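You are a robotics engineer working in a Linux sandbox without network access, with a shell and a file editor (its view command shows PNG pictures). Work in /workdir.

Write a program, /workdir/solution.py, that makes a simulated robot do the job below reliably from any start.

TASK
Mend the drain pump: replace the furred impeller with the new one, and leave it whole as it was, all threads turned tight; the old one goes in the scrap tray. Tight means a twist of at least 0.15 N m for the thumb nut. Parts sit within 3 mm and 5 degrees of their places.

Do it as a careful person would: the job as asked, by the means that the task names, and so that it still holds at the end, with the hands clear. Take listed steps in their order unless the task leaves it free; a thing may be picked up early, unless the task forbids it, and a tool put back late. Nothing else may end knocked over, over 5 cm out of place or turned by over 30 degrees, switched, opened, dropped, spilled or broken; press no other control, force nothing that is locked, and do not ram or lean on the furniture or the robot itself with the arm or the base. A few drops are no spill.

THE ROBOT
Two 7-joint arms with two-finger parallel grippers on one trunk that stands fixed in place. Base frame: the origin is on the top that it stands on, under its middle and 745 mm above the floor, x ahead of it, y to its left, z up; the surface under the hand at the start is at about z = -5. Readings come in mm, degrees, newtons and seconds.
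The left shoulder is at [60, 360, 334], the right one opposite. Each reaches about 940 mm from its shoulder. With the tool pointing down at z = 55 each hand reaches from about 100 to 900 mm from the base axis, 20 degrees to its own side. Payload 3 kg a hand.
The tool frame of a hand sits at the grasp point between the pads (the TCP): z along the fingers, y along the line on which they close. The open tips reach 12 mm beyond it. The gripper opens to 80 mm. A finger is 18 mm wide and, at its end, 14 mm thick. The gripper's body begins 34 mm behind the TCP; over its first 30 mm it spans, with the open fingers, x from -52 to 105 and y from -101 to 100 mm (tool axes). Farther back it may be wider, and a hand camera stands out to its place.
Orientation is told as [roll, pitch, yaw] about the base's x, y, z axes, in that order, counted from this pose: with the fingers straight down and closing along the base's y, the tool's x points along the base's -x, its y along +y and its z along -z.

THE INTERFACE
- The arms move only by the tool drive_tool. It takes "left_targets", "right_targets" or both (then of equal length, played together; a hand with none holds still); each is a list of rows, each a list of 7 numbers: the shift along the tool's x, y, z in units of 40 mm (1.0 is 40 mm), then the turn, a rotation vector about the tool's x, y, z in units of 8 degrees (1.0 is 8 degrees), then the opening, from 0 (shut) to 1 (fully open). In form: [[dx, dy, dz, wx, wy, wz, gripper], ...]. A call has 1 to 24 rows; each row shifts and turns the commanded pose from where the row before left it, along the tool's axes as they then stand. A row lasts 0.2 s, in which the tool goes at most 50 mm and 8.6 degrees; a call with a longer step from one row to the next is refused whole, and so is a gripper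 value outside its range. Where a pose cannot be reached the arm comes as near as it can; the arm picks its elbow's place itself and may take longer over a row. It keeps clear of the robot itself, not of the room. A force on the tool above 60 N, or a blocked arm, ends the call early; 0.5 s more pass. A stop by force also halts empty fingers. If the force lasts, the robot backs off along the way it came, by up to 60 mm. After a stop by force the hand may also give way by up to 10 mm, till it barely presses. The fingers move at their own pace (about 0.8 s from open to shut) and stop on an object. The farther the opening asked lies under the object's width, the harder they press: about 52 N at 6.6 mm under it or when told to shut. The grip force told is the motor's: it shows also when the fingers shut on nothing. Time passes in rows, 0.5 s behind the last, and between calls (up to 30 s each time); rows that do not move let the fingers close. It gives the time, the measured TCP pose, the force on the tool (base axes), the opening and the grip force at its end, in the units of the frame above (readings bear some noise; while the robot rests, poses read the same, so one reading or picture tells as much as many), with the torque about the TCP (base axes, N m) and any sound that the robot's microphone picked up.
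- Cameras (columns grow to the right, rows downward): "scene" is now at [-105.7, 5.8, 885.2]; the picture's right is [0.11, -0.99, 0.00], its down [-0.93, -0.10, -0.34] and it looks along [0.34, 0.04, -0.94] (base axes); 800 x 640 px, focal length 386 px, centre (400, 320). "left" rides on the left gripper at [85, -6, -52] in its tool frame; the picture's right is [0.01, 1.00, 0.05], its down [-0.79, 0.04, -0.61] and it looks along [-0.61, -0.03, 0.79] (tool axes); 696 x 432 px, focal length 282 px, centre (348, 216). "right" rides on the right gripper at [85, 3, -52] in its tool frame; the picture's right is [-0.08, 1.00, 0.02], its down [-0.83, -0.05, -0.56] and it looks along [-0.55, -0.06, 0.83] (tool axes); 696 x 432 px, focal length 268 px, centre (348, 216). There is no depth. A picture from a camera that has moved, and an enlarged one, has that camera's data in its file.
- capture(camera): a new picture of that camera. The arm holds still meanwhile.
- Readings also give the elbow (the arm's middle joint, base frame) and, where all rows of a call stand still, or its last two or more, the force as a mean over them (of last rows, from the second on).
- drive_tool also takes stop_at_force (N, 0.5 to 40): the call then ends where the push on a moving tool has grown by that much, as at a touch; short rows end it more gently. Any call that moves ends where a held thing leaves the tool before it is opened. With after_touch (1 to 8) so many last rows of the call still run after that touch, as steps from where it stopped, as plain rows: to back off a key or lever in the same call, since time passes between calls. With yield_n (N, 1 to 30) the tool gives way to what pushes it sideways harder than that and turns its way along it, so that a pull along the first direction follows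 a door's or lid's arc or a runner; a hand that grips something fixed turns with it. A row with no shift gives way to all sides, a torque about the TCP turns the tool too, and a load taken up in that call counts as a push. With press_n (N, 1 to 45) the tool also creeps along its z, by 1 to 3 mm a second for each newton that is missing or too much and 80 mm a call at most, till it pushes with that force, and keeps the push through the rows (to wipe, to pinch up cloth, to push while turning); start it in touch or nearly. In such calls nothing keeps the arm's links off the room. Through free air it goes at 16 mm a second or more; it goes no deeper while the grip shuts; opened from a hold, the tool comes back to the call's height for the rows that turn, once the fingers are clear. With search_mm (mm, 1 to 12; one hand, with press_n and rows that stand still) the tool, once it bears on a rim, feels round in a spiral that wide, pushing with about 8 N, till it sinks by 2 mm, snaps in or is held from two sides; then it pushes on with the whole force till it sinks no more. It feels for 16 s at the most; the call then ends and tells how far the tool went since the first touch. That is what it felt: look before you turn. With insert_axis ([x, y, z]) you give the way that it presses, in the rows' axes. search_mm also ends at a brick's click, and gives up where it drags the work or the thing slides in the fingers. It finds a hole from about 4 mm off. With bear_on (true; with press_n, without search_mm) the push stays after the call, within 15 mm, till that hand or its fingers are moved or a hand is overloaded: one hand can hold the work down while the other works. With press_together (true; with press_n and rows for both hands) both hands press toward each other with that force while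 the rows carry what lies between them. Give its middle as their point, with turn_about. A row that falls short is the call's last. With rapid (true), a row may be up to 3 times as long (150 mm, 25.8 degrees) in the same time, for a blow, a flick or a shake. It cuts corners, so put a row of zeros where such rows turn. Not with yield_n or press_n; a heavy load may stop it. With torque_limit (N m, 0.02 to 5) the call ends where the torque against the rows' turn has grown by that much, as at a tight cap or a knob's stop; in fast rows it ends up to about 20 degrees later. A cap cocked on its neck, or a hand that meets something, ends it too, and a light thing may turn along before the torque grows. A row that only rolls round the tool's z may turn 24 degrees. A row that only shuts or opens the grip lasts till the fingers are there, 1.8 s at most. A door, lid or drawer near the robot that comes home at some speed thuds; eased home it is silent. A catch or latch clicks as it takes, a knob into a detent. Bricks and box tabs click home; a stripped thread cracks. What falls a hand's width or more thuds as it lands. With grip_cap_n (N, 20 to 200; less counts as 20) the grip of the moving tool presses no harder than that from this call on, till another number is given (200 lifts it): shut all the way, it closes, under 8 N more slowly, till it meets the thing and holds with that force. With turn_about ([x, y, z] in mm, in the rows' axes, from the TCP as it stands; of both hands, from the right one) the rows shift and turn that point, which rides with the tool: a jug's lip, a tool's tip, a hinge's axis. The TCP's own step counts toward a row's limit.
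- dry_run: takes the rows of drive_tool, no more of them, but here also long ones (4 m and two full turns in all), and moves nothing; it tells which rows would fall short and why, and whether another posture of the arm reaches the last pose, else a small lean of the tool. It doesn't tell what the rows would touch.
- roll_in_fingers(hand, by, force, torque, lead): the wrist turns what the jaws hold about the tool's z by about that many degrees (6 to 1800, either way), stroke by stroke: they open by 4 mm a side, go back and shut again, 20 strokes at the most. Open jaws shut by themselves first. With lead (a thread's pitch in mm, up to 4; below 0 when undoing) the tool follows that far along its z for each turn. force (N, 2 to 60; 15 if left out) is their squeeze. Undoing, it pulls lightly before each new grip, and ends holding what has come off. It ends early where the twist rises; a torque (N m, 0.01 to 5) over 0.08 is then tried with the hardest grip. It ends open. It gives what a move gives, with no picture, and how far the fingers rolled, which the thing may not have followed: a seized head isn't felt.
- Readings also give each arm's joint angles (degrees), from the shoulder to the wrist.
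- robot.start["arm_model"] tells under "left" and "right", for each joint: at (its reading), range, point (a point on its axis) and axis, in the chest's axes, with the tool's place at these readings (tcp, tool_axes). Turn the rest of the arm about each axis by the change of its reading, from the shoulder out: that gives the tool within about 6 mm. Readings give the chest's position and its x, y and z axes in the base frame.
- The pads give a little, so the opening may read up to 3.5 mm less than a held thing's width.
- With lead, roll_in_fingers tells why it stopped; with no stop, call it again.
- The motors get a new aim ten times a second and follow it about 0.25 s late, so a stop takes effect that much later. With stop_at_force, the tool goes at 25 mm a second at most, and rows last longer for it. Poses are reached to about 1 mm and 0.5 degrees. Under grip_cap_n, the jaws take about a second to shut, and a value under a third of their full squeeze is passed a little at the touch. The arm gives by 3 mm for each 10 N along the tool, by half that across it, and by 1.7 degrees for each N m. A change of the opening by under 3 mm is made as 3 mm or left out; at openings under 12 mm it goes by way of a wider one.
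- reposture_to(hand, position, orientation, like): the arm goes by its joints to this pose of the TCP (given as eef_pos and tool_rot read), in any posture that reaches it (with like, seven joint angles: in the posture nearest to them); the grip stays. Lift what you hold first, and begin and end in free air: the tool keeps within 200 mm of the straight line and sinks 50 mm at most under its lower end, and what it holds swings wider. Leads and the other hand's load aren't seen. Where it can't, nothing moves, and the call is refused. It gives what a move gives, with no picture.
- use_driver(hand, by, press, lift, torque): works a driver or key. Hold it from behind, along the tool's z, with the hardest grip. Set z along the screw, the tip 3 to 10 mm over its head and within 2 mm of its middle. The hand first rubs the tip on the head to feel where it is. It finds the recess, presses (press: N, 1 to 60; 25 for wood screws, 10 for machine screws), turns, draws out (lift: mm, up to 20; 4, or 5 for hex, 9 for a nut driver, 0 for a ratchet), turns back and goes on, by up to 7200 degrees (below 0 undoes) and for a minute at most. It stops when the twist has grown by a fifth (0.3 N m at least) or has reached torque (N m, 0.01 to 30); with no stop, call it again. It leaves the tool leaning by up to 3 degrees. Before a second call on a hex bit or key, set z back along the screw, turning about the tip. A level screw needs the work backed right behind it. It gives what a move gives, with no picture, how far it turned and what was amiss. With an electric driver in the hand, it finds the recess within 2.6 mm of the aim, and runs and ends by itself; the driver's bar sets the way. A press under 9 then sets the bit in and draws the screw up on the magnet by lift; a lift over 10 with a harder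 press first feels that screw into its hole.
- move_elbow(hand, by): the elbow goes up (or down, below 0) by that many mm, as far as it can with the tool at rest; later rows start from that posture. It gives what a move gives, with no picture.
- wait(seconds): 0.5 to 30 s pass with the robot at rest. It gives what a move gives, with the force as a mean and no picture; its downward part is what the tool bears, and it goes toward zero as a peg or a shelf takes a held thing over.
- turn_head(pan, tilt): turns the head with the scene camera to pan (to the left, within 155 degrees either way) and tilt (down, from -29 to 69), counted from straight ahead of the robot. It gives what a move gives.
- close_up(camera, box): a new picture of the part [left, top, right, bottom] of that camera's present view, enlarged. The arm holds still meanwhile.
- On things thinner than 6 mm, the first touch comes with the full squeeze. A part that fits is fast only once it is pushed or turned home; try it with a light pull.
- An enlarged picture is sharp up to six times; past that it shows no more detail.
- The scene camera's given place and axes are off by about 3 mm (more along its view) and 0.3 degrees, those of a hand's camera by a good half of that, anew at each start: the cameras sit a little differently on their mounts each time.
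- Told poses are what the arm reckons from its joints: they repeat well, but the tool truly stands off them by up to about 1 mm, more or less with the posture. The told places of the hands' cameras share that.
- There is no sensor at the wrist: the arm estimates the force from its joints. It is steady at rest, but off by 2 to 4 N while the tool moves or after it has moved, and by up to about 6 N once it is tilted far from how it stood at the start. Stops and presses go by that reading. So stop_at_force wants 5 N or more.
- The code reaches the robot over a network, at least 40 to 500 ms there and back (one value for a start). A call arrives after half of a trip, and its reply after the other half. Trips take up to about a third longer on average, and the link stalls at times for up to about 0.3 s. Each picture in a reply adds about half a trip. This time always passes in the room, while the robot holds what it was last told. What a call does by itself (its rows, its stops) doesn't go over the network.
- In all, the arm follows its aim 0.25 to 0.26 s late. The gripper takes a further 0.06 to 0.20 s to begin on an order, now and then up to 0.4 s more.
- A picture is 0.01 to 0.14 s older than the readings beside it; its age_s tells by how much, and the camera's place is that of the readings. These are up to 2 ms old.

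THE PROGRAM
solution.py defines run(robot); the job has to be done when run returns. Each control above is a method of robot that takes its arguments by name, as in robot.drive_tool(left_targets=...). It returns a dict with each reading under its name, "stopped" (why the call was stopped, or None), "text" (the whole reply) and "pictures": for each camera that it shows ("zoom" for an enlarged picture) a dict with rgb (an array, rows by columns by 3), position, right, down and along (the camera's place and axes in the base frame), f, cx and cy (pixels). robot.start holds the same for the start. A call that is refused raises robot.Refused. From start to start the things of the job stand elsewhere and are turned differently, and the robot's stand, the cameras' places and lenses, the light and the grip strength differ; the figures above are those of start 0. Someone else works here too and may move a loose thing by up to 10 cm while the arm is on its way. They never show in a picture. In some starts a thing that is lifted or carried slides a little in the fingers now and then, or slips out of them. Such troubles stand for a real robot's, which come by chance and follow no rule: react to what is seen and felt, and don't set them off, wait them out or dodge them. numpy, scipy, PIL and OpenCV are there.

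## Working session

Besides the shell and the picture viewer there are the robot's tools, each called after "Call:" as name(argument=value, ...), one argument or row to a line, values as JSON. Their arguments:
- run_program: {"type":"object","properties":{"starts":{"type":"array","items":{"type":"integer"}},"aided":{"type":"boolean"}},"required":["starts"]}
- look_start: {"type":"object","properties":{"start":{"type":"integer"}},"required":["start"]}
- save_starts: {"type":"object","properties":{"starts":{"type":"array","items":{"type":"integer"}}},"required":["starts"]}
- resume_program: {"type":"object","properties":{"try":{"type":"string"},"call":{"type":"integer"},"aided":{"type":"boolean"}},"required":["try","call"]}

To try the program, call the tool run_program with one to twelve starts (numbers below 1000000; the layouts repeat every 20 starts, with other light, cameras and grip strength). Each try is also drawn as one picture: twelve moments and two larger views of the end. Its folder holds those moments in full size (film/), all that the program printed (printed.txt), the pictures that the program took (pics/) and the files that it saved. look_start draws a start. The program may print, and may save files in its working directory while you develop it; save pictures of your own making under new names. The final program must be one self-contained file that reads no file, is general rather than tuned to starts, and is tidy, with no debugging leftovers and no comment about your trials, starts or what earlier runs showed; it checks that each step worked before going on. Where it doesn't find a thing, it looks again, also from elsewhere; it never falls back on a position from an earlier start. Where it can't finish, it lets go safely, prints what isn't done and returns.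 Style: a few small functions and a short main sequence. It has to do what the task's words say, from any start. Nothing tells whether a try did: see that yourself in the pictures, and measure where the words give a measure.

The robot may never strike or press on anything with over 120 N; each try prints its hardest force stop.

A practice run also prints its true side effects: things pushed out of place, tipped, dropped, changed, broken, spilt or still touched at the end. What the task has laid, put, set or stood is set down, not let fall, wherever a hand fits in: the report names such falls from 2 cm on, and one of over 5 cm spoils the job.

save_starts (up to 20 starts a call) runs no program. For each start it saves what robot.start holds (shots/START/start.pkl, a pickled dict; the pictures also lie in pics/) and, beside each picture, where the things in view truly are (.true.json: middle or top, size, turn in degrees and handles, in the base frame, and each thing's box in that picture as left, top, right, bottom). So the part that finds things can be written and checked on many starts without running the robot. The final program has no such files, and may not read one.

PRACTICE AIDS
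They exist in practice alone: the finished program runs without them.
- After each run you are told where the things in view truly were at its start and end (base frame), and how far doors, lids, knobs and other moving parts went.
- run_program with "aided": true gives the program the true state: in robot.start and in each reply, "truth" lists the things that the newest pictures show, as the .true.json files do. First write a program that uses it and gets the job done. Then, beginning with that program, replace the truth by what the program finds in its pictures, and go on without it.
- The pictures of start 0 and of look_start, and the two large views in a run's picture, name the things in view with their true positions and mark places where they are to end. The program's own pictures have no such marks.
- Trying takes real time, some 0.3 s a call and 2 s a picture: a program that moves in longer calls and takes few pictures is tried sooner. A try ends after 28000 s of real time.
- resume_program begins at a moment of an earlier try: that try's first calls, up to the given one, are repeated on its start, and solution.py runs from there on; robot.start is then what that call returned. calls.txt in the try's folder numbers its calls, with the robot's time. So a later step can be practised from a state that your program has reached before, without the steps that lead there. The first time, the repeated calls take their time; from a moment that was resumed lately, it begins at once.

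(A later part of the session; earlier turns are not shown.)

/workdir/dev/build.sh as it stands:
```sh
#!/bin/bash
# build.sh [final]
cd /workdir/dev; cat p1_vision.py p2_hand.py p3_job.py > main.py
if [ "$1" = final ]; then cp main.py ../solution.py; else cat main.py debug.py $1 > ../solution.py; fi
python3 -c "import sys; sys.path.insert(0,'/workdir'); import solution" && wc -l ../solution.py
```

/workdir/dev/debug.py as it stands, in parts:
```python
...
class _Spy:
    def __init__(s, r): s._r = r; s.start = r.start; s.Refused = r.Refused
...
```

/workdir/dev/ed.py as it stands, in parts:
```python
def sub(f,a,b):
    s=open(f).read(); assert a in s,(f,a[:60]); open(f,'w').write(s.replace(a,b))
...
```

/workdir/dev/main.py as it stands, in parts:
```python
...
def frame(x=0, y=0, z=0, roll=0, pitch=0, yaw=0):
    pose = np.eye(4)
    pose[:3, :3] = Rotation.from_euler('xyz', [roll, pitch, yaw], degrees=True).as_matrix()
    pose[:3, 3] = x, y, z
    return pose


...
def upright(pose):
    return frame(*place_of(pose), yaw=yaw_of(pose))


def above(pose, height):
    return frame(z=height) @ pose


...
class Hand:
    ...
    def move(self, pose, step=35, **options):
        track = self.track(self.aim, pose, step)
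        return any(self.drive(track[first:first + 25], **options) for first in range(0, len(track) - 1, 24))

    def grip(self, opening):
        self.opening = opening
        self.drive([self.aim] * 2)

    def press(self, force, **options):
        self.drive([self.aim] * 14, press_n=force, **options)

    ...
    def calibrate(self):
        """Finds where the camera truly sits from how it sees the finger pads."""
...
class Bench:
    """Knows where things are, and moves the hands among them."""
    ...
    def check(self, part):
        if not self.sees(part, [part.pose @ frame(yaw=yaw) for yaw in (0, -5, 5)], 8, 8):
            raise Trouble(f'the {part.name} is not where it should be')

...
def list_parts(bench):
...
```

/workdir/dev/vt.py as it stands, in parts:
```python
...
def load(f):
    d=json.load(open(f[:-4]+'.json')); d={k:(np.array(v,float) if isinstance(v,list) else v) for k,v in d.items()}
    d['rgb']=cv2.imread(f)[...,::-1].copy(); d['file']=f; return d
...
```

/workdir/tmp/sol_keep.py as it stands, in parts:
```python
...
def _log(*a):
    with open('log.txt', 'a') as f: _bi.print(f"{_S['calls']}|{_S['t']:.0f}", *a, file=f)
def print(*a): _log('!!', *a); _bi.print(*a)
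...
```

```bash
cd /workdir && cat dev/debug.py dev/lg.py dev/sl.sh dev/ed.py; ls . dev runs | head -150
```

```text
# ======================= practice instrumentation (not part of the final program)
import time as _time, traceback as _tb, builtins as _bi, pickle as _pk
_S = dict(t=0, n=0, truth=[], calls=0, t0=_time.time())
def _f(v, d=1): return '[' + ' '.join(f'{x:.{d}f}' for x in np.ravel(v)) + ']'
def _p(T): return _f(place_of(T)) + f'y{yaw_of(T):.1f}t{tilt_of(T):.1f}'
def _log(*a):
    with open('log.txt', 'a') as f: _bi.print(f"{_S['calls']}|{_S['t']:.0f}", *a, file=f)
def print(*a): _log('!!', *a); _bi.print(*a)
class _Spy:
    def __init__(s, r): s._r = r; s.start = r.start; s.Refused = r.Refused
    def __getattr__(s, k):
        def call(**kw):
            try: r = getattr(s._r, k)(**kw)
            except s.Refused as e: _log('REFUSED', k, str(e)[:200]); raise
            finally: _S['calls'] += 1
            _S['t'] = r.get('time_s', _S['t'])
            if k in ('close_up', 'capture'): _S['truth'] = r.get('truth') or []; return r
            if k == 'dry_run':
                if not r['text'].startswith('every'): _log('  dry', r['text'][:130].replace('\n', ' '))
                return r
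            h = kw.get('hand') or ('left' if 'left_targets' in kw else 'right')
            o = {a: b for a, b in kw.items() if a in ('stop_at_force', 'press_n', 'search_mm', 'by', 'torque_limit')}
            _log('   ' if not (o or r['stopped']) else ' *', k[:5], h[0], o or '', _f(r[h + '_eef_pos']), _f(r[h + '_tool_rot']), 'F' + _f(r[h + '_ft_force'], 0),
                 'Tz', r[h + '_ft_torque'][2], 'gap', r[h + '_finger_gap'], 'j' + _f(r[h + '_joint angles'], 0), (r['stopped'] or '').split(';')[0][:70], r.get('fingers rolled', ''),
                 *[l[:200] for l in r['text'].split('\n') if 'reach' in l or 'sound' in l or 'heard' in l])
            return r
        return call
_match = Picture.match
def _m(s, solids, guesses, *a, **k):
    t = _time.time(); pose, sc = _match(s, solids, guesses, *a, **k); _S['n'] += 1
    im = s.rgb.astype('u1')[..., ::-1].copy()
    for u, v in s.project(s.outline(solids, pose)[0]).clip(-99, 2000): cv2.circle(im, (int(u * 16), int(v * 16)), 14, (0, 255, 0), -1, cv2.LINE_AA, 4)
    cv2.putText(im, f'{sc:.2f}', (600, 24), 0, .8, (0, 255, 255), 2); cv2.imwrite(f"m{_S['n']:03d}.jpg", im)
    T = sorted([t for t in _S['truth'] if 'centre' in t], key=lambda t: norm(np.array(t['centre']) - place_of(pose) - [0, 0, 10]))[:1]
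    _log(f" m{_S['n']}", _S.pop('who', len(solids)), f'{sc:.2f}', _p(pose), 'd' + _f(place_of(pose) - place_of(guesses[0])), *[f"TRUE {t['name'][:7]}{_f(t['centre'], 0)}t{t['tilt']}" for t in T])
    return pose, sc
Picture.match = _m
_sees = Bench.sees
def _se(s, part, *a, **k): _S['who'] = part.name[:7] + ('(held)' if s.held is part else ''); return _sees(s, part, *a, **k)
Bench.sees = _se
_persist = persist
def persist(bench, step, *a):
    _log('==', step.__name__, *[x.name + ' seat ' + _p(x.seat) for x in a], f'k={bench.size:.4f} table={bench.table:.1f} real={_time.time() - _S["t0"]:.0f}')
    return _persist(bench, step, *a)
_run = run
def run(robot):
    try: _run(_Spy(robot)); _log('== END', f'real={_time.time() - _S["t0"]:.0f}')
    except Exception: _log('CRASH', _tb.format_exc()); _bi.print('CRASH', _tb.format_exc()[-300:])
import sys,glob,re
# lg.py RUN [mode]  : summary of logs
for d in sorted(glob.glob(f'/workdir/runs/{sys.argv[1]}*'),key=lambda d:int(d.split('start')[-1])):
    try: L=open(d+'/log.txt').read().split('\n')
    except: print(d,'no log'); continue
    sc=[float(m[1]) for l in L if (m:=re.search(r' m\d+ .*? (\d\.\d\d) \[',l))]
    print(d.split('/')[-1],'low scores',sorted(sc)[:4],'dry',sum(' dry ' in l for l in L),'left',sum(' drive l' in l for l in L),'search',sum('search_mm' in l for l in L),[l for l in L if re.match(r'\d+.*(END|CRASH)',l)])
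    for l in L:
        if '!!' in l or 'REFUSED' in l or 'Error' in l: print('    ',l[:200])
#!/bin/bash
# sl.sh run from to : log lines by call number
awk -F'|' -v a=$2 -v b=$3 '$1+0>=a && $1+0<=b' /workdir/runs/$1/log.txt | sed -E 's/ Tz -?[0-9.]+//; s/drive //; s/ +/ /g; s/stopped in row [0-9]+ \([a-z]+ hand\)//; s/the force on the tool changed.*/TOUCH/; s/stop_at_force/saf/' | { if [ -z "$4" ]; then sed -E 's/ j\[[^]]*\]//'; else cat; fi; } | cut -c1-260
def sub(f,a,b):
    s=open(f).read(); assert a in s,(f,a[:60]); open(f,'w').write(s.replace(a,b))
def between(f,a,b,new):
    s=open(f).read(); i=s.index(a); j=s.index(b,i) if b else len(s); open(f,'w').write(s[:i]+new+s[j:])
V,H,J='p1_vision.py','p2_hand.py','p3_job.py'
.:
dev
pics
runs
shots
solution.py
start0
tmp

dev:
base.py
build.sh
core.py
debug.py
ed.py
g1.py
g2.py
g3.py
g4.py
geo.py
kin.py
lg.py
main.py
mont.py
p1_vision.py
p2_hand.py
p3_job.py
shape.py
sl.sh
t1.py
t2.py
t3.py
t4.py
t5.py
vt.py
x_shape.py

runs:
002_start0
003_start0
004_start0
005_start0
006_start0
007_start0
008_start0
008_start1
008_start11
008_start12
008_start13
008_start14
008_start17
008_start3
008_start5
008_start7
009_start11
009_start12
009_start5
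009_start6
009_start8
010_start10
010_start15
010_start16
010_start18
010_start19
010_start2
010_start4
010_start9
011_start0
012_start0
013_start0
014_start10
014_start16
014_start19
015_start19
016_start19
017_start1
017_start10
017_start16
017_start19
017_start2
017_start7
018_start3
```

```bash
cd /workdir; cat dev/vt.py dev/mont.py dev/kin.py dev/x_shape.py; ls runs/017_start10 | head -20; ls shots; cat runs/017_start10/printed.txt | tail -30
```

```text
import json, glob, cv2, numpy as np
def load(f):
    d=json.load(open(f[:-4]+'.json')); d={k:(np.array(v,float) if isinstance(v,list) else v) for k,v in d.items()}
    d['rgb']=cv2.imread(f)[...,::-1].copy(); d['file']=f; return d
def truth(s):
    T=json.load(open(f'/workdir/shots/{s%20}/pics/000_scene.true.json'))['things']; return T
def tile(ims,cols,out='/workdir/tmp/a.png'):
    h=max(i.shape[0] for i in ims); w=max(i.shape[1] for i in ims)
    ims=[np.pad(i,((0,h-i.shape[0]),(0,w-i.shape[1]),(0,0))) for i in ims]; ims+=[ims[0]*0]*(-len(ims)%cols)
    cv2.imwrite(out,np.vstack([np.hstack(ims[i:i+cols]) for i in range(0,len(ims),cols)])[...,::-1])
def dots(im,uv,c=(0,255,0)):
    for u,v in uv:
        if abs(u)<5000 and abs(v)<5000: cv2.circle(im,(int(u*16),int(v*16)),8,c,-1,cv2.LINE_AA,4)
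    return im
import sys, cv2, numpy as np, os
out, cols, w = sys.argv[1], int(sys.argv[2]), int(sys.argv[3])
ims=[]
for f in sys.argv[4:]:
    i=cv2.imread(f); i=cv2.resize(i,(w,int(i.shape[0]*w/i.shape[1])),interpolation=cv2.INTER_AREA if w<i.shape[1] else cv2.INTER_CUBIC)
    p=f.split('/'); lab=(p[-3].split('_')[-1][5:]+':' if len(p)>2 else '')+p[-1][:-4]
    cv2.putText(i,lab,(4,16),0,0.5,(0,255,255),1); ims.append(i)
rows=[]
for k in range(0,len(ims),cols):
    r=ims[k:k+cols]; h=max(i.shape[0] for i in r)
    r=[np.pad(i,((0,h-i.shape[0]),(0,0),(0,0))) for i in r]+[np.zeros((h,w,3),np.uint8)]*(cols-len(r))
    rows.append(np.hstack(r))
cv2.imwrite(out,np.vstack(rows))
import pickle, numpy as np
from scipy.spatial.transform import Rotation as Rot
from scipy.optimize import least_squares
M=pickle.load(open('/workdir/shots/0/start.pkl','rb'))['arm_model']
def fk(h,q):
    m=M[h]; R=np.eye(3); t=np.zeros(3); pts=[]
    for a,p,d in zip(m['axis'],m['point'],np.radians(np.array(q)-m['at'])):
        p=np.array(p); pts.append(R@p+t+[0,0,334])
        Ri=Rot.from_rotvec(np.array(a)*d).as_matrix(); t=t+R@(p-Ri@p); R=R@Ri
    return R@m['tcp']+t+[0,0,334], R@np.array(m['tool_axes']).T, np.array(pts)
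def ik(h,p,R,q0,j1=None):
    def f(q):
        a,b,_=fk(h,q)
        return np.r_[a-p,200*Rot.from_matrix(b@R.T).as_rotvec(),(q[0]-j1) if j1 is not None else 0]
    lo,hi=np.array(M[h]['range']).T
    r=least_squares(f,q0,bounds=(lo,hi)); return r.x,r.cost
if __name__=='__main__':
    D=np.diag([-1.,1,-1])
    for p in ([430,-380,480],[500,-400,450],[520,-420,420],[480,-440,440]):
      for j1 in (30,50,70):
        q,c=ik('right',np.array(p),D,[j1,-15,-j1,115,0,70,0],j1); print(p,np.round(q),round(c,2),np.round(fk('right',q)[2][[2,3,4]]).tolist())
def _run(robot):
    b=Bench(robot); b.rest(); R,L=b.hands; R.get_ready(); robot.turn_head(pan=0,tilt=45); log=[]
    def see(cam):
        p=robot.capture(camera=cam)['pictures'][cam]
        log.append((enlarged(robot,cam,Picture(p),carried(R.pose,np.array([-20,0,60])),480),R.pose))
    R.move(frame(380,-20,480,yaw=0)); see('scene')
    R.move(frame(380,-20,480,yaw=90)); see('scene')
    R.move(frame(380,0,500,pitch=-80,yaw=90)); see('scene')
    L.move(frame(380,230,520,pitch=-55,yaw=-90)); see('left')
    _pk.dump(log,open('log.pkl','wb'))
calls.txt
film
film.png
log.txt
m001.jpg
m002.jpg
m003.jpg
m004.jpg
m005.jpg
m006.jpg
m007.jpg
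m008.jpg
m009.jpg
m010.jpg
m011.jpg
m012.jpg
m013.jpg
m014.jpg
m015.jpg
m016.jpg
0
1
10
11
12
13
14
15
16
17
18
19
2
3
4
5
6
7
8
9
fit_housing: stopped in row 4 (right hand): the held thing left the tool
```

View /workdir/start0/pics/000_scene.png

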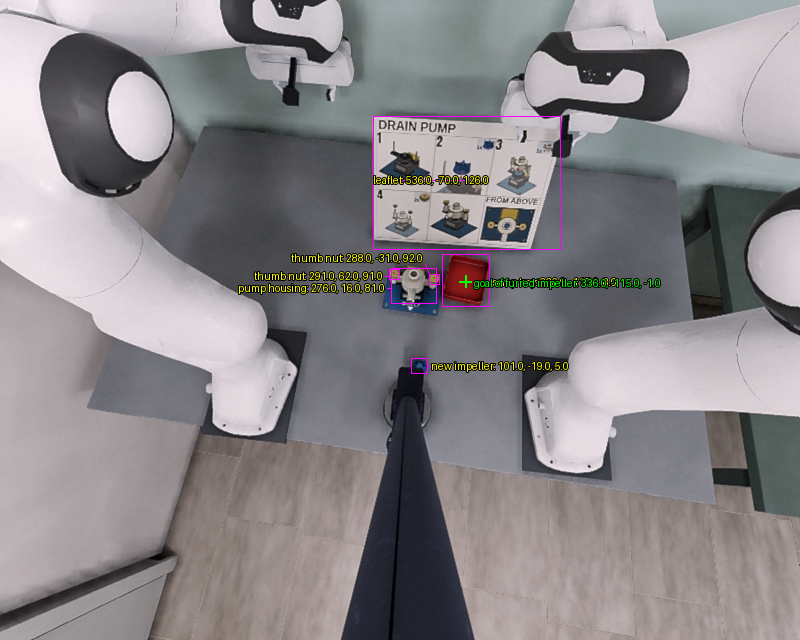

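```bash
cd /workdir && grep -n "== " runs/017_start10/log.txt; awk '/== fit_housing/{p=1} /== fit_nut/{p=0} p' runs/017_start10/log.txt | sed -E 's/ Tz -?[0-9.]+//; s/drive //; s/ +/ /g' | cut -c1-200
```

```text
1:0|0 == get_to_know k=1.0000 table=0.0 real=0
21:22|33 == find new impeller seat [317.9 65.3 61.7]y5.4t0.0 k=0.9907 table=-3.7 real=36
33:36|54 == lay_aside thumb nut seat [322.3 18.0 88.3]y5.4t0.0 k=0.9907 table=-3.7 real=52
68:73|227 == lay_aside thumb nut seat [313.4 112.7 88.3]y5.4t0.0 k=0.9907 table=-3.7 real=254
107:114|424 == lay_aside housing seat [317.9 65.3 59.1]y5.4t0.0 k=0.9907 table=-3.7 real=426
134:143|467 == scrap furred impeller seat [317.9 65.3 61.7]y5.4t0.0 k=0.9907 table=-3.7 real=468
165:180|509 == fit_impeller new impeller seat [317.9 65.3 61.7]y5.4t0.0 k=0.9907 table=-3.7 real=515
191:208|542 == fit_housing housing seat [317.9 65.3 59.1]y5.4t0.0 k=0.9907 table=-3.7 real=556
233:254|610 == fit_nut thumb nut seat [322.3 18.0 88.3]y5.4t0.0 k=0.9907 table=-3.7 real=642
278:302|831 == fit_nut thumb nut seat [313.4 112.7 88.3]y5.4t0.0 k=0.9907 table=-3.7 real=883
328:355|1050 == END real=1083
208|542 == fit_housing housing seat [317.9 65.3 59.1]y5.4t0.0 k=0.9907 table=-3.7 real=556
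210|544 r [317.2 64.4 129.9] [0.0 0.1 65.7] F[0 0 -1] gap 48.1 j[12 17 45 137 -22 33 9] 
211|546 r [459.8 -270.6 135.8] [-0.2 0.2 0.0] F[-1 0 1] gap 48.1 j[-15 -1 28 154 0 26 12] 
212|548 r [459.9 -270.1 83.1] [-0.3 0.2 0.1] F[0 0 1] gap 48.1 j[-14 10 23 154 -14 18 23] 
213|548 r [459.4 -270.2 82.7] [-0.2 0.2 0.1] F[0 0 1] gap 80.0 j[-14 10 23 154 -14 18 23] 
214|548 m52 housing 0.88 [460.0 -270.0 -3.9]y0.1t0.0 d[-0.1 0.2 -0.1] TRUE pump ho[446 -270 21]t0
216|554 r [459.6 -270.0 74.0] [-0.3 0.2 0.1] F[1 -1 2] gap 80.0 j[-12 12 22 153 -16 17 24] 
217|555 r [459.6 -269.9 74.0] [-0.2 0.2 0.1] F[1 0 2] gap 35.7 j[-12 12 22 153 -16 17 24] 
218|555 m53 housing 0.87 [460.0 -270.2 -4.1]y0.0t0.0 d[0.0 -0.1 -0.1] TRUE pump ho[446 -270 21]t0
219|557 r [459.8 -270.8 63.6] [0.0 -0.1 0.0] F[-1 -0 1] gap 35.7 j[-14 14 22 153 -21 15 28] 
220|559 * r {'stop_at_force': 10} [460.7 -270.6 39.7] [0.1 -0.1 0.1] F[0 1 2] gap 35.7 j[-9 19 16 151 -26 12 32] 
221|559 m54 housing 0.83 [460.0 -270.0 -3.8]y0.1t0.1 d[0.0 0.1 0.3] TRUE pump ho[446 -270 21]t0
222|561 r [460.6 -270.8 39.7] [0.1 -0.1 0.0] F[0 1 2] gap 24.6 j[-9 19 16 151 -26 12 32] 
223|563 r [460.2 -270.8 53.8] [0.1 -0.1 0.0] F[2 1 -1] gap 24.6 j[-12 16 19 152 -23 14 29] 
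224|563 m55 housing(held) 0.84 [459.4 -271.0 10.8]y-0.0t0.1 d[-0.2 -1.0 0.4] TRUE pump ho[445 -271 36]t0
226|566 * r [459.9 -270.7 137.7] [0.1 -0.2 0.1] F[0 1 1] gap 0.0 j[-19 -1 32 155 2 26 11] stopped in row 4 (right hand): the held thing left the tool 
226|566 !! fit_housing: stopped in row 4 (right hand): the held thing left the tool
227|567 r [459.9 -270.6 137.8] [0.1 -0.2 0.0] F[0 1 1] gap 11.0 j[-19 -1 32 155 2 26 11] 
228|569 r [459.4 -270.9 172.8] [0.1 -0.2 0.0] F[-0 1 -0] gap 11.0 j[-17 -8 31 154 8 33 7] 
230|570 r [459.1 -270.8 100.4] [0.1 -0.2 0.1] F[1 0 2] gap 11.0 j[-19 6 29 154 -9 20 19] 
231|571 r [459.0 -271.0 100.4] [0.1 -0.2 0.0] F[0 -0 2] gap 80.0 j[-19 6 29 154 -9 20 19] 
232|571 m56 housing 0.81 [493.6 -269.8 -4.2]y-179.7t0.0 d[34.2 1.1 -15.0] TRUE pump ho[480 -269 21]t0
234|576 r [493.7 -269.8 74.3] [0.0 0.2 0.4] F[1 -1 1] gap 80.0 j[-15 16 24 147 -19 20 25] 
235|577 r [493.9 -269.9 74.6] [0.0 0.2 0.3] F[2 -1 1] gap 36.0 j[-15 16 24 147 -19 20 25] 
236|577 m57 housing 0.81 [493.7 -269.9 -3.8]y-179.7t0.0 d[0.1 -0.1 0.3] TRUE pump ho[480 -269 21]t0
237|579 r [493.6 -270.2 64.7] [0.0 0.2 0.4] F[0 -0 2] gap 36.0 j[-14 17 22 147 -21 18 26] 
238|581 * r {'stop_at_force': 10} [494.0 -269.6 39.1] [0.0 0.2 0.4] F[0 -1 2] gap 36.0 j[-11 22 18 145 -25 15 30] 
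239|581 m58 housing 0.79 [493.7 -269.7 -3.8]y-179.7t0.1 d[-0.1 0.2 0.1] TRUE pump ho[480 -269 21]t0
240|583 r [494.0 -269.9 39.1] [0.0 -0.2 0.3] F[1 -1 1] gap 24.6 j[-10 22 17 146 -26 15 30] 
241|584 r [493.8 -269.9 54.0] [0.0 -0.1 0.3] F[1 0 1] gap 24.6 j[-12 19 20 146 -23 17 28] 
242|584 m59 housing(held) 0.77 [493.4 -270.0 10.6]y-179.7t0.3 d[0.0 -0.3 -0.5] TRUE pump ho[480 -270 36]t0
244|588 r [493.2 -269.9 159.9] [0.0 -0.1 0.3] F[2 2 -2] gap 24.6 j[-19 -0 31 148 0 32 12] 
245|594 r [318.4 65.9 159.8] [-0.2 -0.3 -174.9] F[0 1 0] gap 24.6 j[5 13 53 137 -17 36 -114] 
246|594 m60 housing(held) 0.78 [318.4 66.4 116.7]y4.9t1.1 d[-0.2 0.2 0.3] TRUE pump ho[332 67 142]t0
247|597 r [319.4 65.4 147.0] [0.3 -1.3 -174.5] F[0 1 0] gap 24.6 j[6 16 51 136 -20 36 -113] 
248|597 m61 housing(held) 0.77 [318.7 65.5 104.1]y5.5t0.1 d[0.1 0.0 0.2] TRUE pump ho[333 67 129]t1
249|600 r [318.4 65.8 148.6] [0.3 -1.2 -174.5] F[1 2 -1] gap 24.6 j[6 16 52 137 -19 36 -113] 
250|600 m62 housing(held) 0.75 [318.0 65.7 105.0]y5.5t0.1 d[0.2 -0.2 -0.7] TRUE pump ho[332 67 130]t1
251|608 * r {'stop_at_force': 7} [317.9 65.3 102.6] [0.3 -1.3 -174.5] F[-1 1 2] gap 24.6 j[12 23 44 136 -29 32 -107] stopped in row 24 (right hand): the force on the tool changed by as mu 
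252|609 r [317.9 65.4 102.4] [0.3 -1.3 -174.5] F[-0 1 2] gap 35.7 j[12 23 44 136 -29 32 -107] 
253|610 r [318.7 65.6 137.8] [0.3 -1.3 -174.5] F[0 1 -1] gap 35.7 j[7 17 50 136 -22 35 -112] 
254|610 m63 housing 0.76 [317.6 65.4 58.7]y5.7t0.5 d[0.2 0.2 -0.2] TRUE new imp[317 65 72]t0
```

```bash
cd /workdir && python3 - <<'E'
import json
for s in range(20):
    T=json.load(open(f'shots/{s}/pics/000_scene.true.json'))['things']
    print(s,' | '.join(f"{t['name'][:8]} {[round(v) for v in (t.get('centre') or t.get('top') or [])]} {t.get('yaw',t.get('turn',''))}" for t in T if t['name']!='thumb nut'))
print(T[0])
E
ls runs/017_start10/pics | head; cat runs/017_start10/calls.txt | head -20
```

```text
0 new impe [101, -19, 5] -101.0 | pump hou [276, 16, 81] -92.0 | scrap tr [336, -115, -1] -8.0 | leaflet [536, -70, 126] -88.0 | scrap tr [336, -115, 8] -8.0
1 new impe [280, -134, 2] 69.0 | pump hou [293, -24, 79] -97.0 | scrap tr [286, -319, -4] 28.0 | leaflet [590, 10, 134] -101.0 | scrap tr [286, -319, 4] 28.0
2 new impe [424, -51, 3] -148.0 | pump hou [323, 47, 80] -87.0 | scrap tr [389, -142, -3] -41.0 | leaflet [581, -50, 127] -86.0 | scrap tr [389, -142, 5] -41.0
3 new impe [241, -131, 0] -58.0 | pump hou [236, 42, 79] -92.0 | scrap tr [114, -139, -6] 143.0 | leaflet [523, 51, 117] -88.0
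4 new impe [225, 28, 8] -161.0 | pump hou [294, 103, 84] -84.0 | scrap tr [229, -129, 2] -76.0 | leaflet [563, 169, 134] -98.0
5 new impe [314, -238, 9] -142.0 | pump hou [317, -33, 86] -96.0 | scrap tr [219, -250, 3] 85.0 | leaflet [525, -153, 135] -106.0
6 new impe [149, 95, 1] -98.0 | pump hou [250, 133, 77] -86.0 | scrap tr [262, -154, -5] -22.0 | leaflet [582, 80, 131] -88.0
7 new impe [80, -139, 1] 11.0 | pump hou [225, 21, 81] -90.0 | scrap tr [342, -145, -5] 116.0 | leaflet [546, -32, 123] -98.0 | scrap tr [342, -145, 3] 116.0
8 new impe [136, 121, 6] 162.0 | pump hou [260, 198, 83] -83.0 | scrap tr [300, 11, 0] -74.0 | leaflet [513, 337, 133] -87.0 | scrap tr [300, 11, 9] -74.0
9 new impe [322, -60, 3] -173.0 | pump hou [297, 117, 83] -91.0 | scrap tr [348, -200, -3] -94.0 | leaflet [581, 48, 133] -107.0
10 new impe [379, -89, 7] 17.0 | pump hou [304, 64, 84] -84.0 | scrap tr [259, -141, 1] -53.0 | leaflet [569, 73, 137] -81.0
11 new impe [275, -162, 4] -96.0 | pump hou [240, 6, 84] -97.0 | scrap tr [136, -217, -2] -97.0 | leaflet [518, -45, 118] -107.0
12 new impe [87, 167, 8] -123.0 | pump hou [299, 188, 86] -90.0 | scrap tr [301, -52, 2] 177.0 | leaflet [609, 85, 128] -83.0 | scrap tr [301, -52, 11] 177.0
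13 new impe [155, -171, 3] -130.0 | pump hou [177, 26, 85] -84.0 | scrap tr [293, -180, -3] -103.0 | leaflet [510, 57, 123] -90.0 | scrap tr [293, -180, 6] -103.0
14 new impe [316, -285, 4] 68.0 | pump hou [292, 46, 82] -89.0 | scrap tr [437, -247, -2] -78.0 | leaflet [622, 63, 128] -94.0 | scrap tr [437, -247, 7] -78.0
15 new impe [310, -80, 0] -132.0 | pump hou [278, 91, 81] -96.0 | scrap tr [198, -96, -6] -163.0 | leaflet [537, 36, 114] -86.0
16 new impe [208, -44, 2] 92.0 | pump hou [276, 81, 79] -93.0 | scrap tr [320, -155, -4] 128.0 | leaflet [578, 53, 133] -91.0 | scrap tr [320, -155, 4] 128.0
17 new impe [150, 2, 3] 23.0 | pump hou [191, 166, 79] -89.0 | scrap tr [260, -49, -3] 26.0 | leaflet [489, 84, 119] -89.0
18 new impe [288, -66, 3] 20.0 | pump hou [317, 138, 79] -86.0 | scrap tr [388, -82, -3] 110.0 | leaflet [571, 232, 134] -71.0
19 new impe [152, -76, 3] -101.0 | pump hou [231, 77, 80] -97.0 | scrap tr [282, -162, -3] -50.0 | leaflet [503, 118, 123] -77.0 | scrap tr [282, -162, 6] -50.0
{'name': 'new impeller', 'centre': [152.0, -76.0, 3.0], 'size': [38.0, 38.0, 20.0], 'yaw': -101.0, 'tilt': 0, 'foot_top_z': [-7.0, 13.0], 'box': [422, 341, 436, 355]}
000_left.json
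000_left.png
000_right.json
000_right.png
000_scene.json
000_scene.png
010_scene.json
010_scene.png
011_zoom.json
011_zoom.png
1 1.0 s drive_tool
2 2.4 s drive_tool
3 4.8 s reposture_to
4 6.2 s drive_tool
5 8.5 s drive_tool
6 11.6 s reposture_to
7 12.7 s turn_head
8 12.8 s capture
9 13.0 s close_up
10 14.2 s turn_head
11 14.3 s capture
12 14.4 s close_up
13 18.8 s drive_tool
14 21.4 s drive_tool
15 23.0 s reposture_to
16 24.4 s drive_tool
17 24.5 s close_up
18 26.4 s drive_tool
19 28.7 s drive_tool
20 28.7 s close_up
```

```bash
cd /workdir; for r in 017_start19 017_start16; do awk '/== scrap/{p=1} /== fit_hous/{p=0} p' runs/$r/log.txt | grep -E ' m[0-9]+|\*|==' | sed -E 's/ Tz -?[0-9.]+//; s/drive //; s/ +/ /g; s/ j\[[^]]*\]//' | cut -c1-170; done; grep -h -i -E "sound|heard|click|thud" runs/01*/log.txt runs/00*/printed.txt | cut -c1-200 | sort | uniq -c | sort -rn | head
```

```text
137|494 == scrap furred impeller seat [244.7 76.1 56.9]y-6.6t0.0 k=0.9835 table=-8.1 real=489
142|501 m34 furred 0.82 [244.5 76.7 57.0]y-6.6t0.9 d[-0.2 0.7 0.2] TRUE furred [244 76 68]t0
146|505 m35 furred 0.80 [244.7 76.7 56.8]y53.3t0.6 d[0.2 -0.1 -0.3] TRUE furred [244 76 68]t0
148|509 * r {'stop_at_force': 10} [245.1 77.0 71.6] [-0.1 -0.1 53.5] F[1 -0 0] gap 49.0 
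149|509 m36 furred 0.81 [244.7 76.9 57.0]y53.4t0.3 d[-0.1 0.3 0.3] TRUE furred [244 76 68]t0
152|513 m37 furred (held) 0.73 [245.2 77.5 87.1]y53.4t0.3 d[0.5 0.4 -0.6] TRUE furred [244 76 99]t0
164|527 m38 furred (held) 0.71 [430.6 -300.0 13.2]y-15.0t0.3 d[-0.0 -0.1 -0.3] TRUE furred [429 -299 25]t0
166|530 m39 furred (held) 0.72 [430.5 -300.1 1.8]y-14.9t0.3 d[0.2 -0.1 -0.1] TRUE furred [428 -299 14]t0
167|534 * r {'stop_at_force': 7} [430.3 -299.4 7.1] [-0.1 0.0 -14.9] F[0 -0 0] gap 36.7 stopped in row 8 (right hand): the force on the tool changed by as muc 
170|536 m40 furred 0.81 [429.6 -299.6 -8.3]y-15.0t0.6 d[-1.2 -0.0 0.3] TRUE furred [429 -299 3]t0
174|539 m41 furred 0.79 [430.2 -298.9 -8.4]y45.0t0.5 d[0.6 0.6 -0.1] TRUE furred [429 -299 3]t0
181|554 m42 furred 0.81 [429.8 -299.7 -8.3]y-15.0t0.6 d[-0.4 -0.8 0.1] TRUE furred [429 -299 3]t0
183|558 * r {'stop_at_force': 10} [430.2 -298.9 7.3] [0.1 -0.1 -14.9] F[0 -1 0] gap 49.0 
184|558 m43 furred 0.79 [429.4 -299.6 -7.9]y-15.0t0.3 d[-0.4 0.1 0.4] TRUE furred [429 -299 3]t0
187|561 m44 furred (held) 0.73 [430.6 -299.8 5.8]y-14.9t0.5 d[1.4 0.5 -0.3] TRUE furred [429 -299 17]t0
195|570 m45 furred (held) 0.75 [283.9 -161.2 18.0]y39.4t0.1 d[-0.1 -0.2 0.4] TRUE furred [283 -162 29]t1
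197|572 m46 furred (held) 0.78 [283.4 -161.8 5.9]y39.4t0.0 d[-0.4 0.1 0.1] TRUE furred [282 -163 17]t1
198|576 * r {'stop_at_force': 7} [283.3 -161.3 11.6] [0.2 0.5 39.6] F[2 -1 0] gap 36.7 stopped in row 8 (right hand): the force on the tool changed by as muc 
201|578 m47 furred 0.84 [283.4 -161.1 -4.0]y39.4t1.0 d[0.1 0.0 -0.4] TRUE scrap t[282 -162 6]t0
204|581 == fit_impeller new impeller seat [244.7 76.1 56.9]y-6.6t0.0 k=0.9835 table=-8.1 real=578
208|586 m48 new imp 0.85 [152.8 -74.3 -8.9]y48.7t0.6 d[-0.4 0.1 -0.7] TRUE new imp[152 -76 3]t0
215|599 m49 new imp 0.83 [153.1 -74.8 -8.2]y48.6t0.7 d[0.3 -0.6 0.7] TRUE new imp[152 -76 3]t0
217|603 * r {'stop_at_force': 10} [153.5 -74.7 6.7] [-0.1 -0.1 48.3] F[0 -1 0] gap 49.0 
218|603 m50 new imp 0.80 [153.0 -74.6 -7.7]y48.7t0.2 d[-0.1 0.3 0.5] TRUE new imp[152 -76 3]t0
221|607 m51 new imp(held) 0.78 [154.1 -74.6 6.1]y48.5t0.4 d[0.9 -0.0 -0.5] TRUE new imp[153 -76 18]t0
226|614 m52 new imp(held) 0.73 [244.3 76.4 89.5]y53.3t0.6 d[-0.3 0.2 0.3] TRUE new imp[243 75 101]t1
228|616 m53 new imp(held) 0.73 [244.6 76.1 76.9]y53.4t0.4 d[0.3 -0.1 -0.1] TRUE new imp[243 75 88]t0
229|620 * r {'stop_at_force': 7} [245.2 76.9 79.7] [-0.3 0.2 53.2] F[1 -1 0] gap 36.7 stopped in row 9 (right hand): the force on the tool changed by as muc 
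230|624 * r {'press_n': 45} [245.3 77.8 70.5] [0.0 -0.1 53.4] F[-8 -13 48] gap 36.7 
233|627 m54 new imp 0.83 [244.6 76.9 58.5]y53.8t0.3 d[-0.1 0.8 1.7] TRUE new imp[244 76 69]t0
239|632 m55 new imp 0.86 [244.6 76.9 58.4]y53.8t0.7 d[0.1 0.0 -0.1] TRUE new imp[244 76 69]t0
243|636 m56 new imp 0.85 [244.6 76.7 58.2]y53.8t0.4 d[0.0 -0.1 -0.2] TRUE new imp[244 76 69]t0
245|639 * r {'stop_at_force': 10} [244.7 76.9 73.2] [-0.1 -0.3 53.6] F[0 -1 2] gap 49.0 
246|639 m57 new imp 0.80 [244.9 76.8 58.5]y53.8t0.3 d[0.2 0.1 0.3] TRUE new imp[244 76 69]t0
249|644 m58 new imp(held) 0.72 [244.8 78.4 86.8]y53.7t0.1 d[0.3 1.0 -0.9] TRUE new imp[244 77 98]t0
252|646 m59 new imp(held) 0.73 [244.9 76.1 89.5]y53.6t0.1 d[-0.4 -0.0 0.1] TRUE new imp[244 75 101]t0
254|649 m60 new imp(held) 0.72 [245.1 75.4 77.4]y53.7t0.2 d[0.3 -0.3 -0.3] TRUE new imp[244 74 89]t0
256|651 m61 new imp(held) 0.73 [244.8 76.5 77.5]y53.2t0.2 d[-0.1 0.1 0.3] TRUE new imp[244 75 89]t0
257|655 * r {'stop_at_force': 7} [244.2 76.3 81.6] [-0.1 -0.3 53.1] F[2 -0 -2] gap 36.7 stopped in row 9 (right hand): the force on the tool changed by as muc 
258|658 * r {'press_n': 45} [245.0 77.1 70.7] [0.0 -0.6 53.4] F[-5 -11 46] gap 36.7 
261|662 m62 new imp 0.84 [244.8 76.9 57.9]y53.7t0.4 d[0.1 0.8 1.1] TRUE new imp[244 76 69]t0
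133|518 == scrap furred impeller seat [290.6 81.2 56.8]y-3.2t0.0 k=0.9942 table=-8.8 real=516
138|526 m34 furred 0.84 [290.8 81.7 56.6]y56.8t0.7 d[0.2 0.5 -0.2] TRUE furred [290 81 67]t0
142|530 m35 furred 0.83 [291.0 81.8 56.6]y56.8t0.7 d[0.2 0.1 0.0] TRUE furred [290 81 67]t0
144|534 * r {'stop_at_force': 10} [291.1 81.7 72.9] [0.0 0.0 57.0] F[0 0 0] gap 48.9 
145|534 m36 furred 0.78 [290.9 82.1 56.6]y57.0t0.3 d[-0.1 0.3 -0.1] TRUE furred [290 81 67]t0
148|539 m37 furred (held) 0.71 [291.3 82.2 86.0]y57.0t0.3 d[0.3 0.4 -0.2] TRUE furred [290 80 97]t0
156|548 m38 furred (held) 0.70 [320.3 -155.1 17.7]y38.0t0.5 d[-0.4 -0.2 0.6] TRUE furred [319 -156 29]t0
158|551 m39 furred (held) 0.72 [320.6 -154.3 5.1]y38.6t0.1 d[0.5 -0.2 -0.2] TRUE furred [319 -155 16]t1
160|554 m40 furred (held) 0.72 [320.4 -154.6 5.2]y38.1t0.2 d[-0.5 -0.1 0.3] TRUE furred [319 -155 16]t1
161|558 * r {'stop_at_force': 7} [320.5 -154.9 11.4] [0.0 0.7 38.4] F[0 1 1] gap 36.9 stopped in row 8 (right hand): the force on the tool changed by as muc 
164|561 m41 furred 0.87 [321.0 -154.6 -4.8]y38.3t1.0 d[0.4 0.5 -0.2] TRUE scrap t[320 -155 4]t0
167|564 == fit_impeller new impeller seat [290.6 81.2 56.8]y-3.2t0.0 k=0.9942 table=-8.8 real=568
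171|568 m42 new imp 0.81 [209.5 -42.5 -9.5]y2.4t0.7 d[0.3 -0.2 0.1] TRUE new imp[208 -44 2]t0
175|572 m43 new imp 0.80 [209.2 -42.3 -9.1]y62.4t0.4 d[-0.3 0.2 0.4] TRUE new imp[208 -44 2]t0
177|576 * r {'stop_at_force': 10} [209.5 -42.3 6.2] [0.0 0.0 62.3] F[0 -1 1] gap 48.9 
178|576 m44 new imp 0.71 [209.2 -42.3 -8.8]y62.4t0.1 d[0.0 -0.0 0.3] TRUE new imp[208 -44 2]t0
181|580 m45 new imp(held) 0.69 [209.9 -42.3 5.1]y62.4t0.7 d[0.6 0.8 -0.4] TRUE new imp[209 -44 16]t0
186|587 m46 new imp(held) 0.71 [290.3 81.4 88.8]y56.9t0.6 d[-0.0 -0.1 -0.0] TRUE new imp[289 80 100]t1
188|590 m47 new imp(held) 0.73 [290.6 80.9 77.6]y57.0t0.2 d[0.0 -0.2 0.2] TRUE new imp[289 79 89]t0
189|594 * r {'stop_at_force': 7} [290.7 81.8 83.5] [0.1 -0.1 56.9] F[2 5 -2] gap 37.2 stopped in row 8 (right hand): the force on the tool changed by as muc 
190|597 * r {'press_n': 45} [291.2 82.1 71.6] [0.0 -0.5 56.9] F[-6 -9 44] gap 37.2 
193|601 m48 new imp 0.85 [291.1 81.6 57.0]y57.0t0.2 d[0.6 0.4 0.2] TRUE new imp[290 81 68]t0
```

```bash
cd /workdir && cat dev/base.py; python3 - <<'E'
import pickle
s=pickle.load(open('shots/0/start.pkl','rb')); print(s.keys()); print(s['text'][:1500] if 'text' in s else '')
E
```

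```text
import numpy as np, cv2, pickle
from scipy.spatial.transform import Rotation as Rot
DOWN = np.diag([-1.0, 1.0, -1.0])
def rot(rpy): return Rot.from_euler('xyz', rpy, degrees=True).as_matrix() @ DOWN
def brief(r, h):
    return f"t={r['time_s']} p={r[h+'_eef_pos']} r={r[h+'_tool_rot']} F={r[h+'_ft_force']} T={r[h+'_ft_torque']} gap={r[h+'_finger_gap']} gf={r[h+'_gripper_force']} {(r['stopped'] or '').split('; the commanded')[0]}".replace(', ',',')
KNOWN=('time_s','left_','right_','chest','head')
def extra(r): return ' | '.join(l.replace("joints allow a turn about the tool's z of",'') for l in r['text'].split('\n') if not l.startswith(KNOWN+('stopped','stops so')))
class Arm:
    def __init__(s, robot, h):
        s.robot, s.h = robot, h
        s.r = robot.start; s.sync(); s.g = min(1,s.r[h+'_finger_gap']/80)
        if s.r[h+'_gripper_force']>3: s.g=0
    def sync(s):
        s.p = np.array(s.r[s.h+'_eef_pos'], float); s.R = rot(s.r[s.h+'_tool_rot'])
    @property
    def pos(s): return np.array(s.r[s.h+'_eef_pos'], float)
    def rows(s, p, R, g, step=40, turn=8):
        p = np.array(p, float)
        w = Rot.from_matrix(s.R.T @ R).as_rotvec()
        n = max(1, int(np.ceil(np.linalg.norm(p - s.p)/step)), int(np.ceil(np.degrees(np.linalg.norm(w))/turn)))
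        out = []
        for i in range(n):
            Ri = s.R @ Rot.from_rotvec(w*i/n).as_matrix()
            out.append([*map(float, Ri.T @ (p - s.p)/n/40), *map(float, np.degrees(w)/n/8), float(g)])
        return out
    def drive(s, rows, tag='', **kw):
        s.r = s.robot.drive_tool(**{s.h+'_targets': rows}, **kw)
        print(tag, brief(s.r, s.h), extra(s.r))
        if 'passed its limit' in (s.r['stopped'] or '') or 'out of reach' in s.r['text']: raise SystemError('abort')
        return s.r
    def go(s, p=None, rpy=None, g=None, step=40, turn=8, **kw):
        p = s.p if p is None else np.array(p, float); R = s.R if rpy is None else rot(rpy)
        if g is not None: s.g = g/80
        rows = s.rows(p, R, s.g, step, turn)
        for i in range(0, len(rows), 24):
            s.drive(rows[i:i+24], f'go {np.round(p,1)}', **kw)
            if s.r['stopped']:
                s.sync(); return s.r
        s.p, s.R = p, R
        return s.r
    def grip(s, g, **kw):
        s.g = g/80
        return s.drive([[0]*6+[s.g]], f'grip {g}', **kw)
    def call(s, name, **kw):
        s.r = getattr(s.robot, name)(**kw)
        print(name, kw, brief(s.r, s.h), extra(s.r)); s.sync()
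        return s.r
def things(r, name): return [t for t in r.get('truth', []) if t['name']==name and 'centre' in t]

def truth(r, skip=('leaflet','scrap tray')): print('   TRUTH',' '.join(f"{t['name'].split()[0]}{[int(v) for v in t['centre']]}y{t['yaw']:.0f}t{t['tilt']}" for t in r.get('truth',[]) if 'centre' in t and t['name'] not in skip))
def quiet(A, rows, **kw):
    A.r = A.robot.drive_tool(**{A.h+'_targets': rows}, **kw)
    if 'passed its limit' in (A.r['stopped'] or '') or 'out of reach' in A.r['text']: print(A.r['text']); raise SystemError('abort')
def settle(A, p, rpy, tol=0.25, n=5):
    errs=[]
    for i in range(n):
        A.sync(); rows=A.rows(p, rot(rpy), A.g, step=15)
        for k in range(0,len(rows),24): quiet(A, rows[k:k+24])
        e=A.pos-p; errs.append(np.round(e,1).tolist())
        if np.abs(e[:2]).max()<=tol: break
    A.sync(); print('settle',errs,A.r[A.h+'_tool_rot'])
dict_keys(['stopped', 'text', 'time_s', 'left_eef_pos', 'left_tool_rot', 'left_ft_force', 'left_ft_torque', 'left_finger_gap', 'left_gripper_force', 'left_joint angles', 'left_elbow', 'right_eef_pos', 'right_tool_rot', 'right_ft_force', 'right_ft_torque', 'right_finger_gap', 'right_gripper_force', 'right_joint angles', 'right_elbow', 'chest position', 'chest axes', 'head pan, tilt', 'pictures', 'arm_model'])
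time_s: 0.0
left_eef_pos: [594.7, 275.5, 292.3]
left_tool_rot: [0.0, 0.0, 0.0]
left_ft_force: [0.1, 0.2, -0.2]
left_ft_torque: [-0.01, 0.01, 0.0]
left_finger_gap: 79.9
left_gripper_force: 0.0
left_joint angles: [5.6, 1.3, 3.4, 123.1, -0.1, 55.6, 9.0]
left_elbow: [148.8, 346.0, 648.3]
right_eef_pos: [511.7, -217.1, 305.5]
right_tool_rot: [0.0, 0.0, 0.0]
right_ft_force: [0.0, 0.1, 0.0]
right_ft_torque: [-0.01, 0.0, 0.0]
right_finger_gap: 79.9
right_gripper_force: 0.0
right_joint angles: [11.0, -10.9, 6.3, 135.0, 1.4, 55.8, 16.4]
right_elbow: [79.0, -347.0, 660.0]
chest position: [0.1, -0.1, 334.0]
chest axes: [[1.0, 0.0, 0.0], [0.0, 1.0, 0.0], [0.0, 0.0, 1.0]]
head pan, tilt: [6.0, 70.0]
```

```bash
cd /workdir && cat > dev/x_press.py <<'E'
def _run(robot):
    b=Bench(robot); h=b.hand; b.size=0.9835; b.table=-8.1; b.pump=frame(244.7,76.1,54.3,yaw=-6.6)
    nuts,housing,old,new=list_parts(b); new.pose=frame(244.6,76.9,58.5,yaw=53.8)
    h.calibrate(); h.grip(50); b.check(new)
    for F in (20,45):
        h.grip(0)
        h.move(above(upright(new.pose),38)); h.move(above(upright(new.pose),28),step=2,stop_at_force=7)
        h.press(F); _log(h.reply['text'])
        h.move(above(upright(new.pose),50)); h.grip(50); b.check(new)
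E
dev/build.sh x_press.py
```

```text
945 ../solution.py
```

Call:
resume_program(
  try="017_start19",
  call=233,
  aided=true,
)

```text
start 19: the program ran to its end; ended at 627 s after 0 calls; force stops 0; side effects: the hand isn't clear of dp impeller; picture: runs/019_start19/film.png
truly, at the start (base frame, mm): new impeller middle [152.0, -76.0, 3.0], turned -101.0 degrees; pump housing middle [231.0, 77.0, 80.0], turned -97.0 degrees; thumb nut middle [249.0, 122.0, 92.0], turned -148.0 degrees; thumb nut middle [238.0, 29.0, 90.0], turned -97.0 degrees; scrap tray top [282.0, -162.0, -3.0], turned -50.0 degrees; leaflet middle [503.0, 118.0, 123.0], turned -77.0 degrees; scrap tray middle [282.0, -162.0, 6.0], turned -50.0 degrees
truly, at the end (base frame, mm): new impeller middle [244.0, 76.0, 69.0], turned -96.0 degrees; furred impeller middle [282.0, -162.0, 7.0], turned -110.0 degrees; scrap tray top [282.0, -162.0, -3.0], turned -50.0 degrees; leaflet middle [503.0, 118.0, 123.0], turned -77.0 degrees; scrap tray middle [282.0, -162.0, 6.0], turned -50.0 degrees
CRASH )]
                                     ~~~~^^^^^^^^^^^^^^^^
  File "solution.py", line 298, in __init__
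    self.first_pose, self.first_view = self.pose, Picture(robot.start['pictures'][name])
                                                          ~~~~~~~~~~~~~~~~~~~~~~~^^^^^^
KeyError: 'right'
```

```bash
cd /workdir/dev && python3 - <<'E'
from ed import *
sub('debug.py',"    def __init__(s, r): s._r = r; s.start = r.start; s.Refused = r.Refused\n",
"""    def __init__(s, r):
        s._r = r; s.start = r.start; s.Refused = r.Refused
        if not {'left', 'right'} <= set(r.start.get('pictures') or ()):
            s.start = dict(r.wait(seconds=0.5)); s.start['pictures'] = {c: r.capture(camera=c)['pictures'][c] for c in ('left', 'right')}
""")
E
./build.sh x_press.py
```

```text
948 ../solution.py
```

Call:
resume_program(
  try="017_start19",
  call=233,
  aided=true,
)

```text
start 19: the program ran to its end; ended at 652 s after 21 calls; force stops 0; side effects: the hand isn't clear of dp impeller; picture: runs/020_start19/film.png
truly, at the start (base frame, mm): new impeller middle [152.0, -76.0, 3.0], turned -101.0 degrees; pump housing middle [231.0, 77.0, 80.0], turned -97.0 degrees; thumb nut middle [249.0, 122.0, 92.0], turned -148.0 degrees; thumb nut middle [238.0, 29.0, 90.0], turned -97.0 degrees; scrap tray top [282.0, -162.0, -3.0], turned -50.0 degrees; leaflet middle [503.0, 118.0, 123.0], turned -77.0 degrees; scrap tray middle [282.0, -162.0, 6.0], turned -50.0 degrees
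truly, at the end (base frame, mm): new impeller middle [243.0, 76.0, 76.0], turned -92.0 degrees; furred impeller middle [282.0, -162.0, 7.0], turned -110.0 degrees; scrap tray top [282.0, -162.0, -3.0], turned -50.0 degrees; leaflet middle [503.0, 118.0, 123.0], turned -77.0 degrees; scrap tray middle [282.0, -162.0, 6.0], turned -50.0 degrees
```

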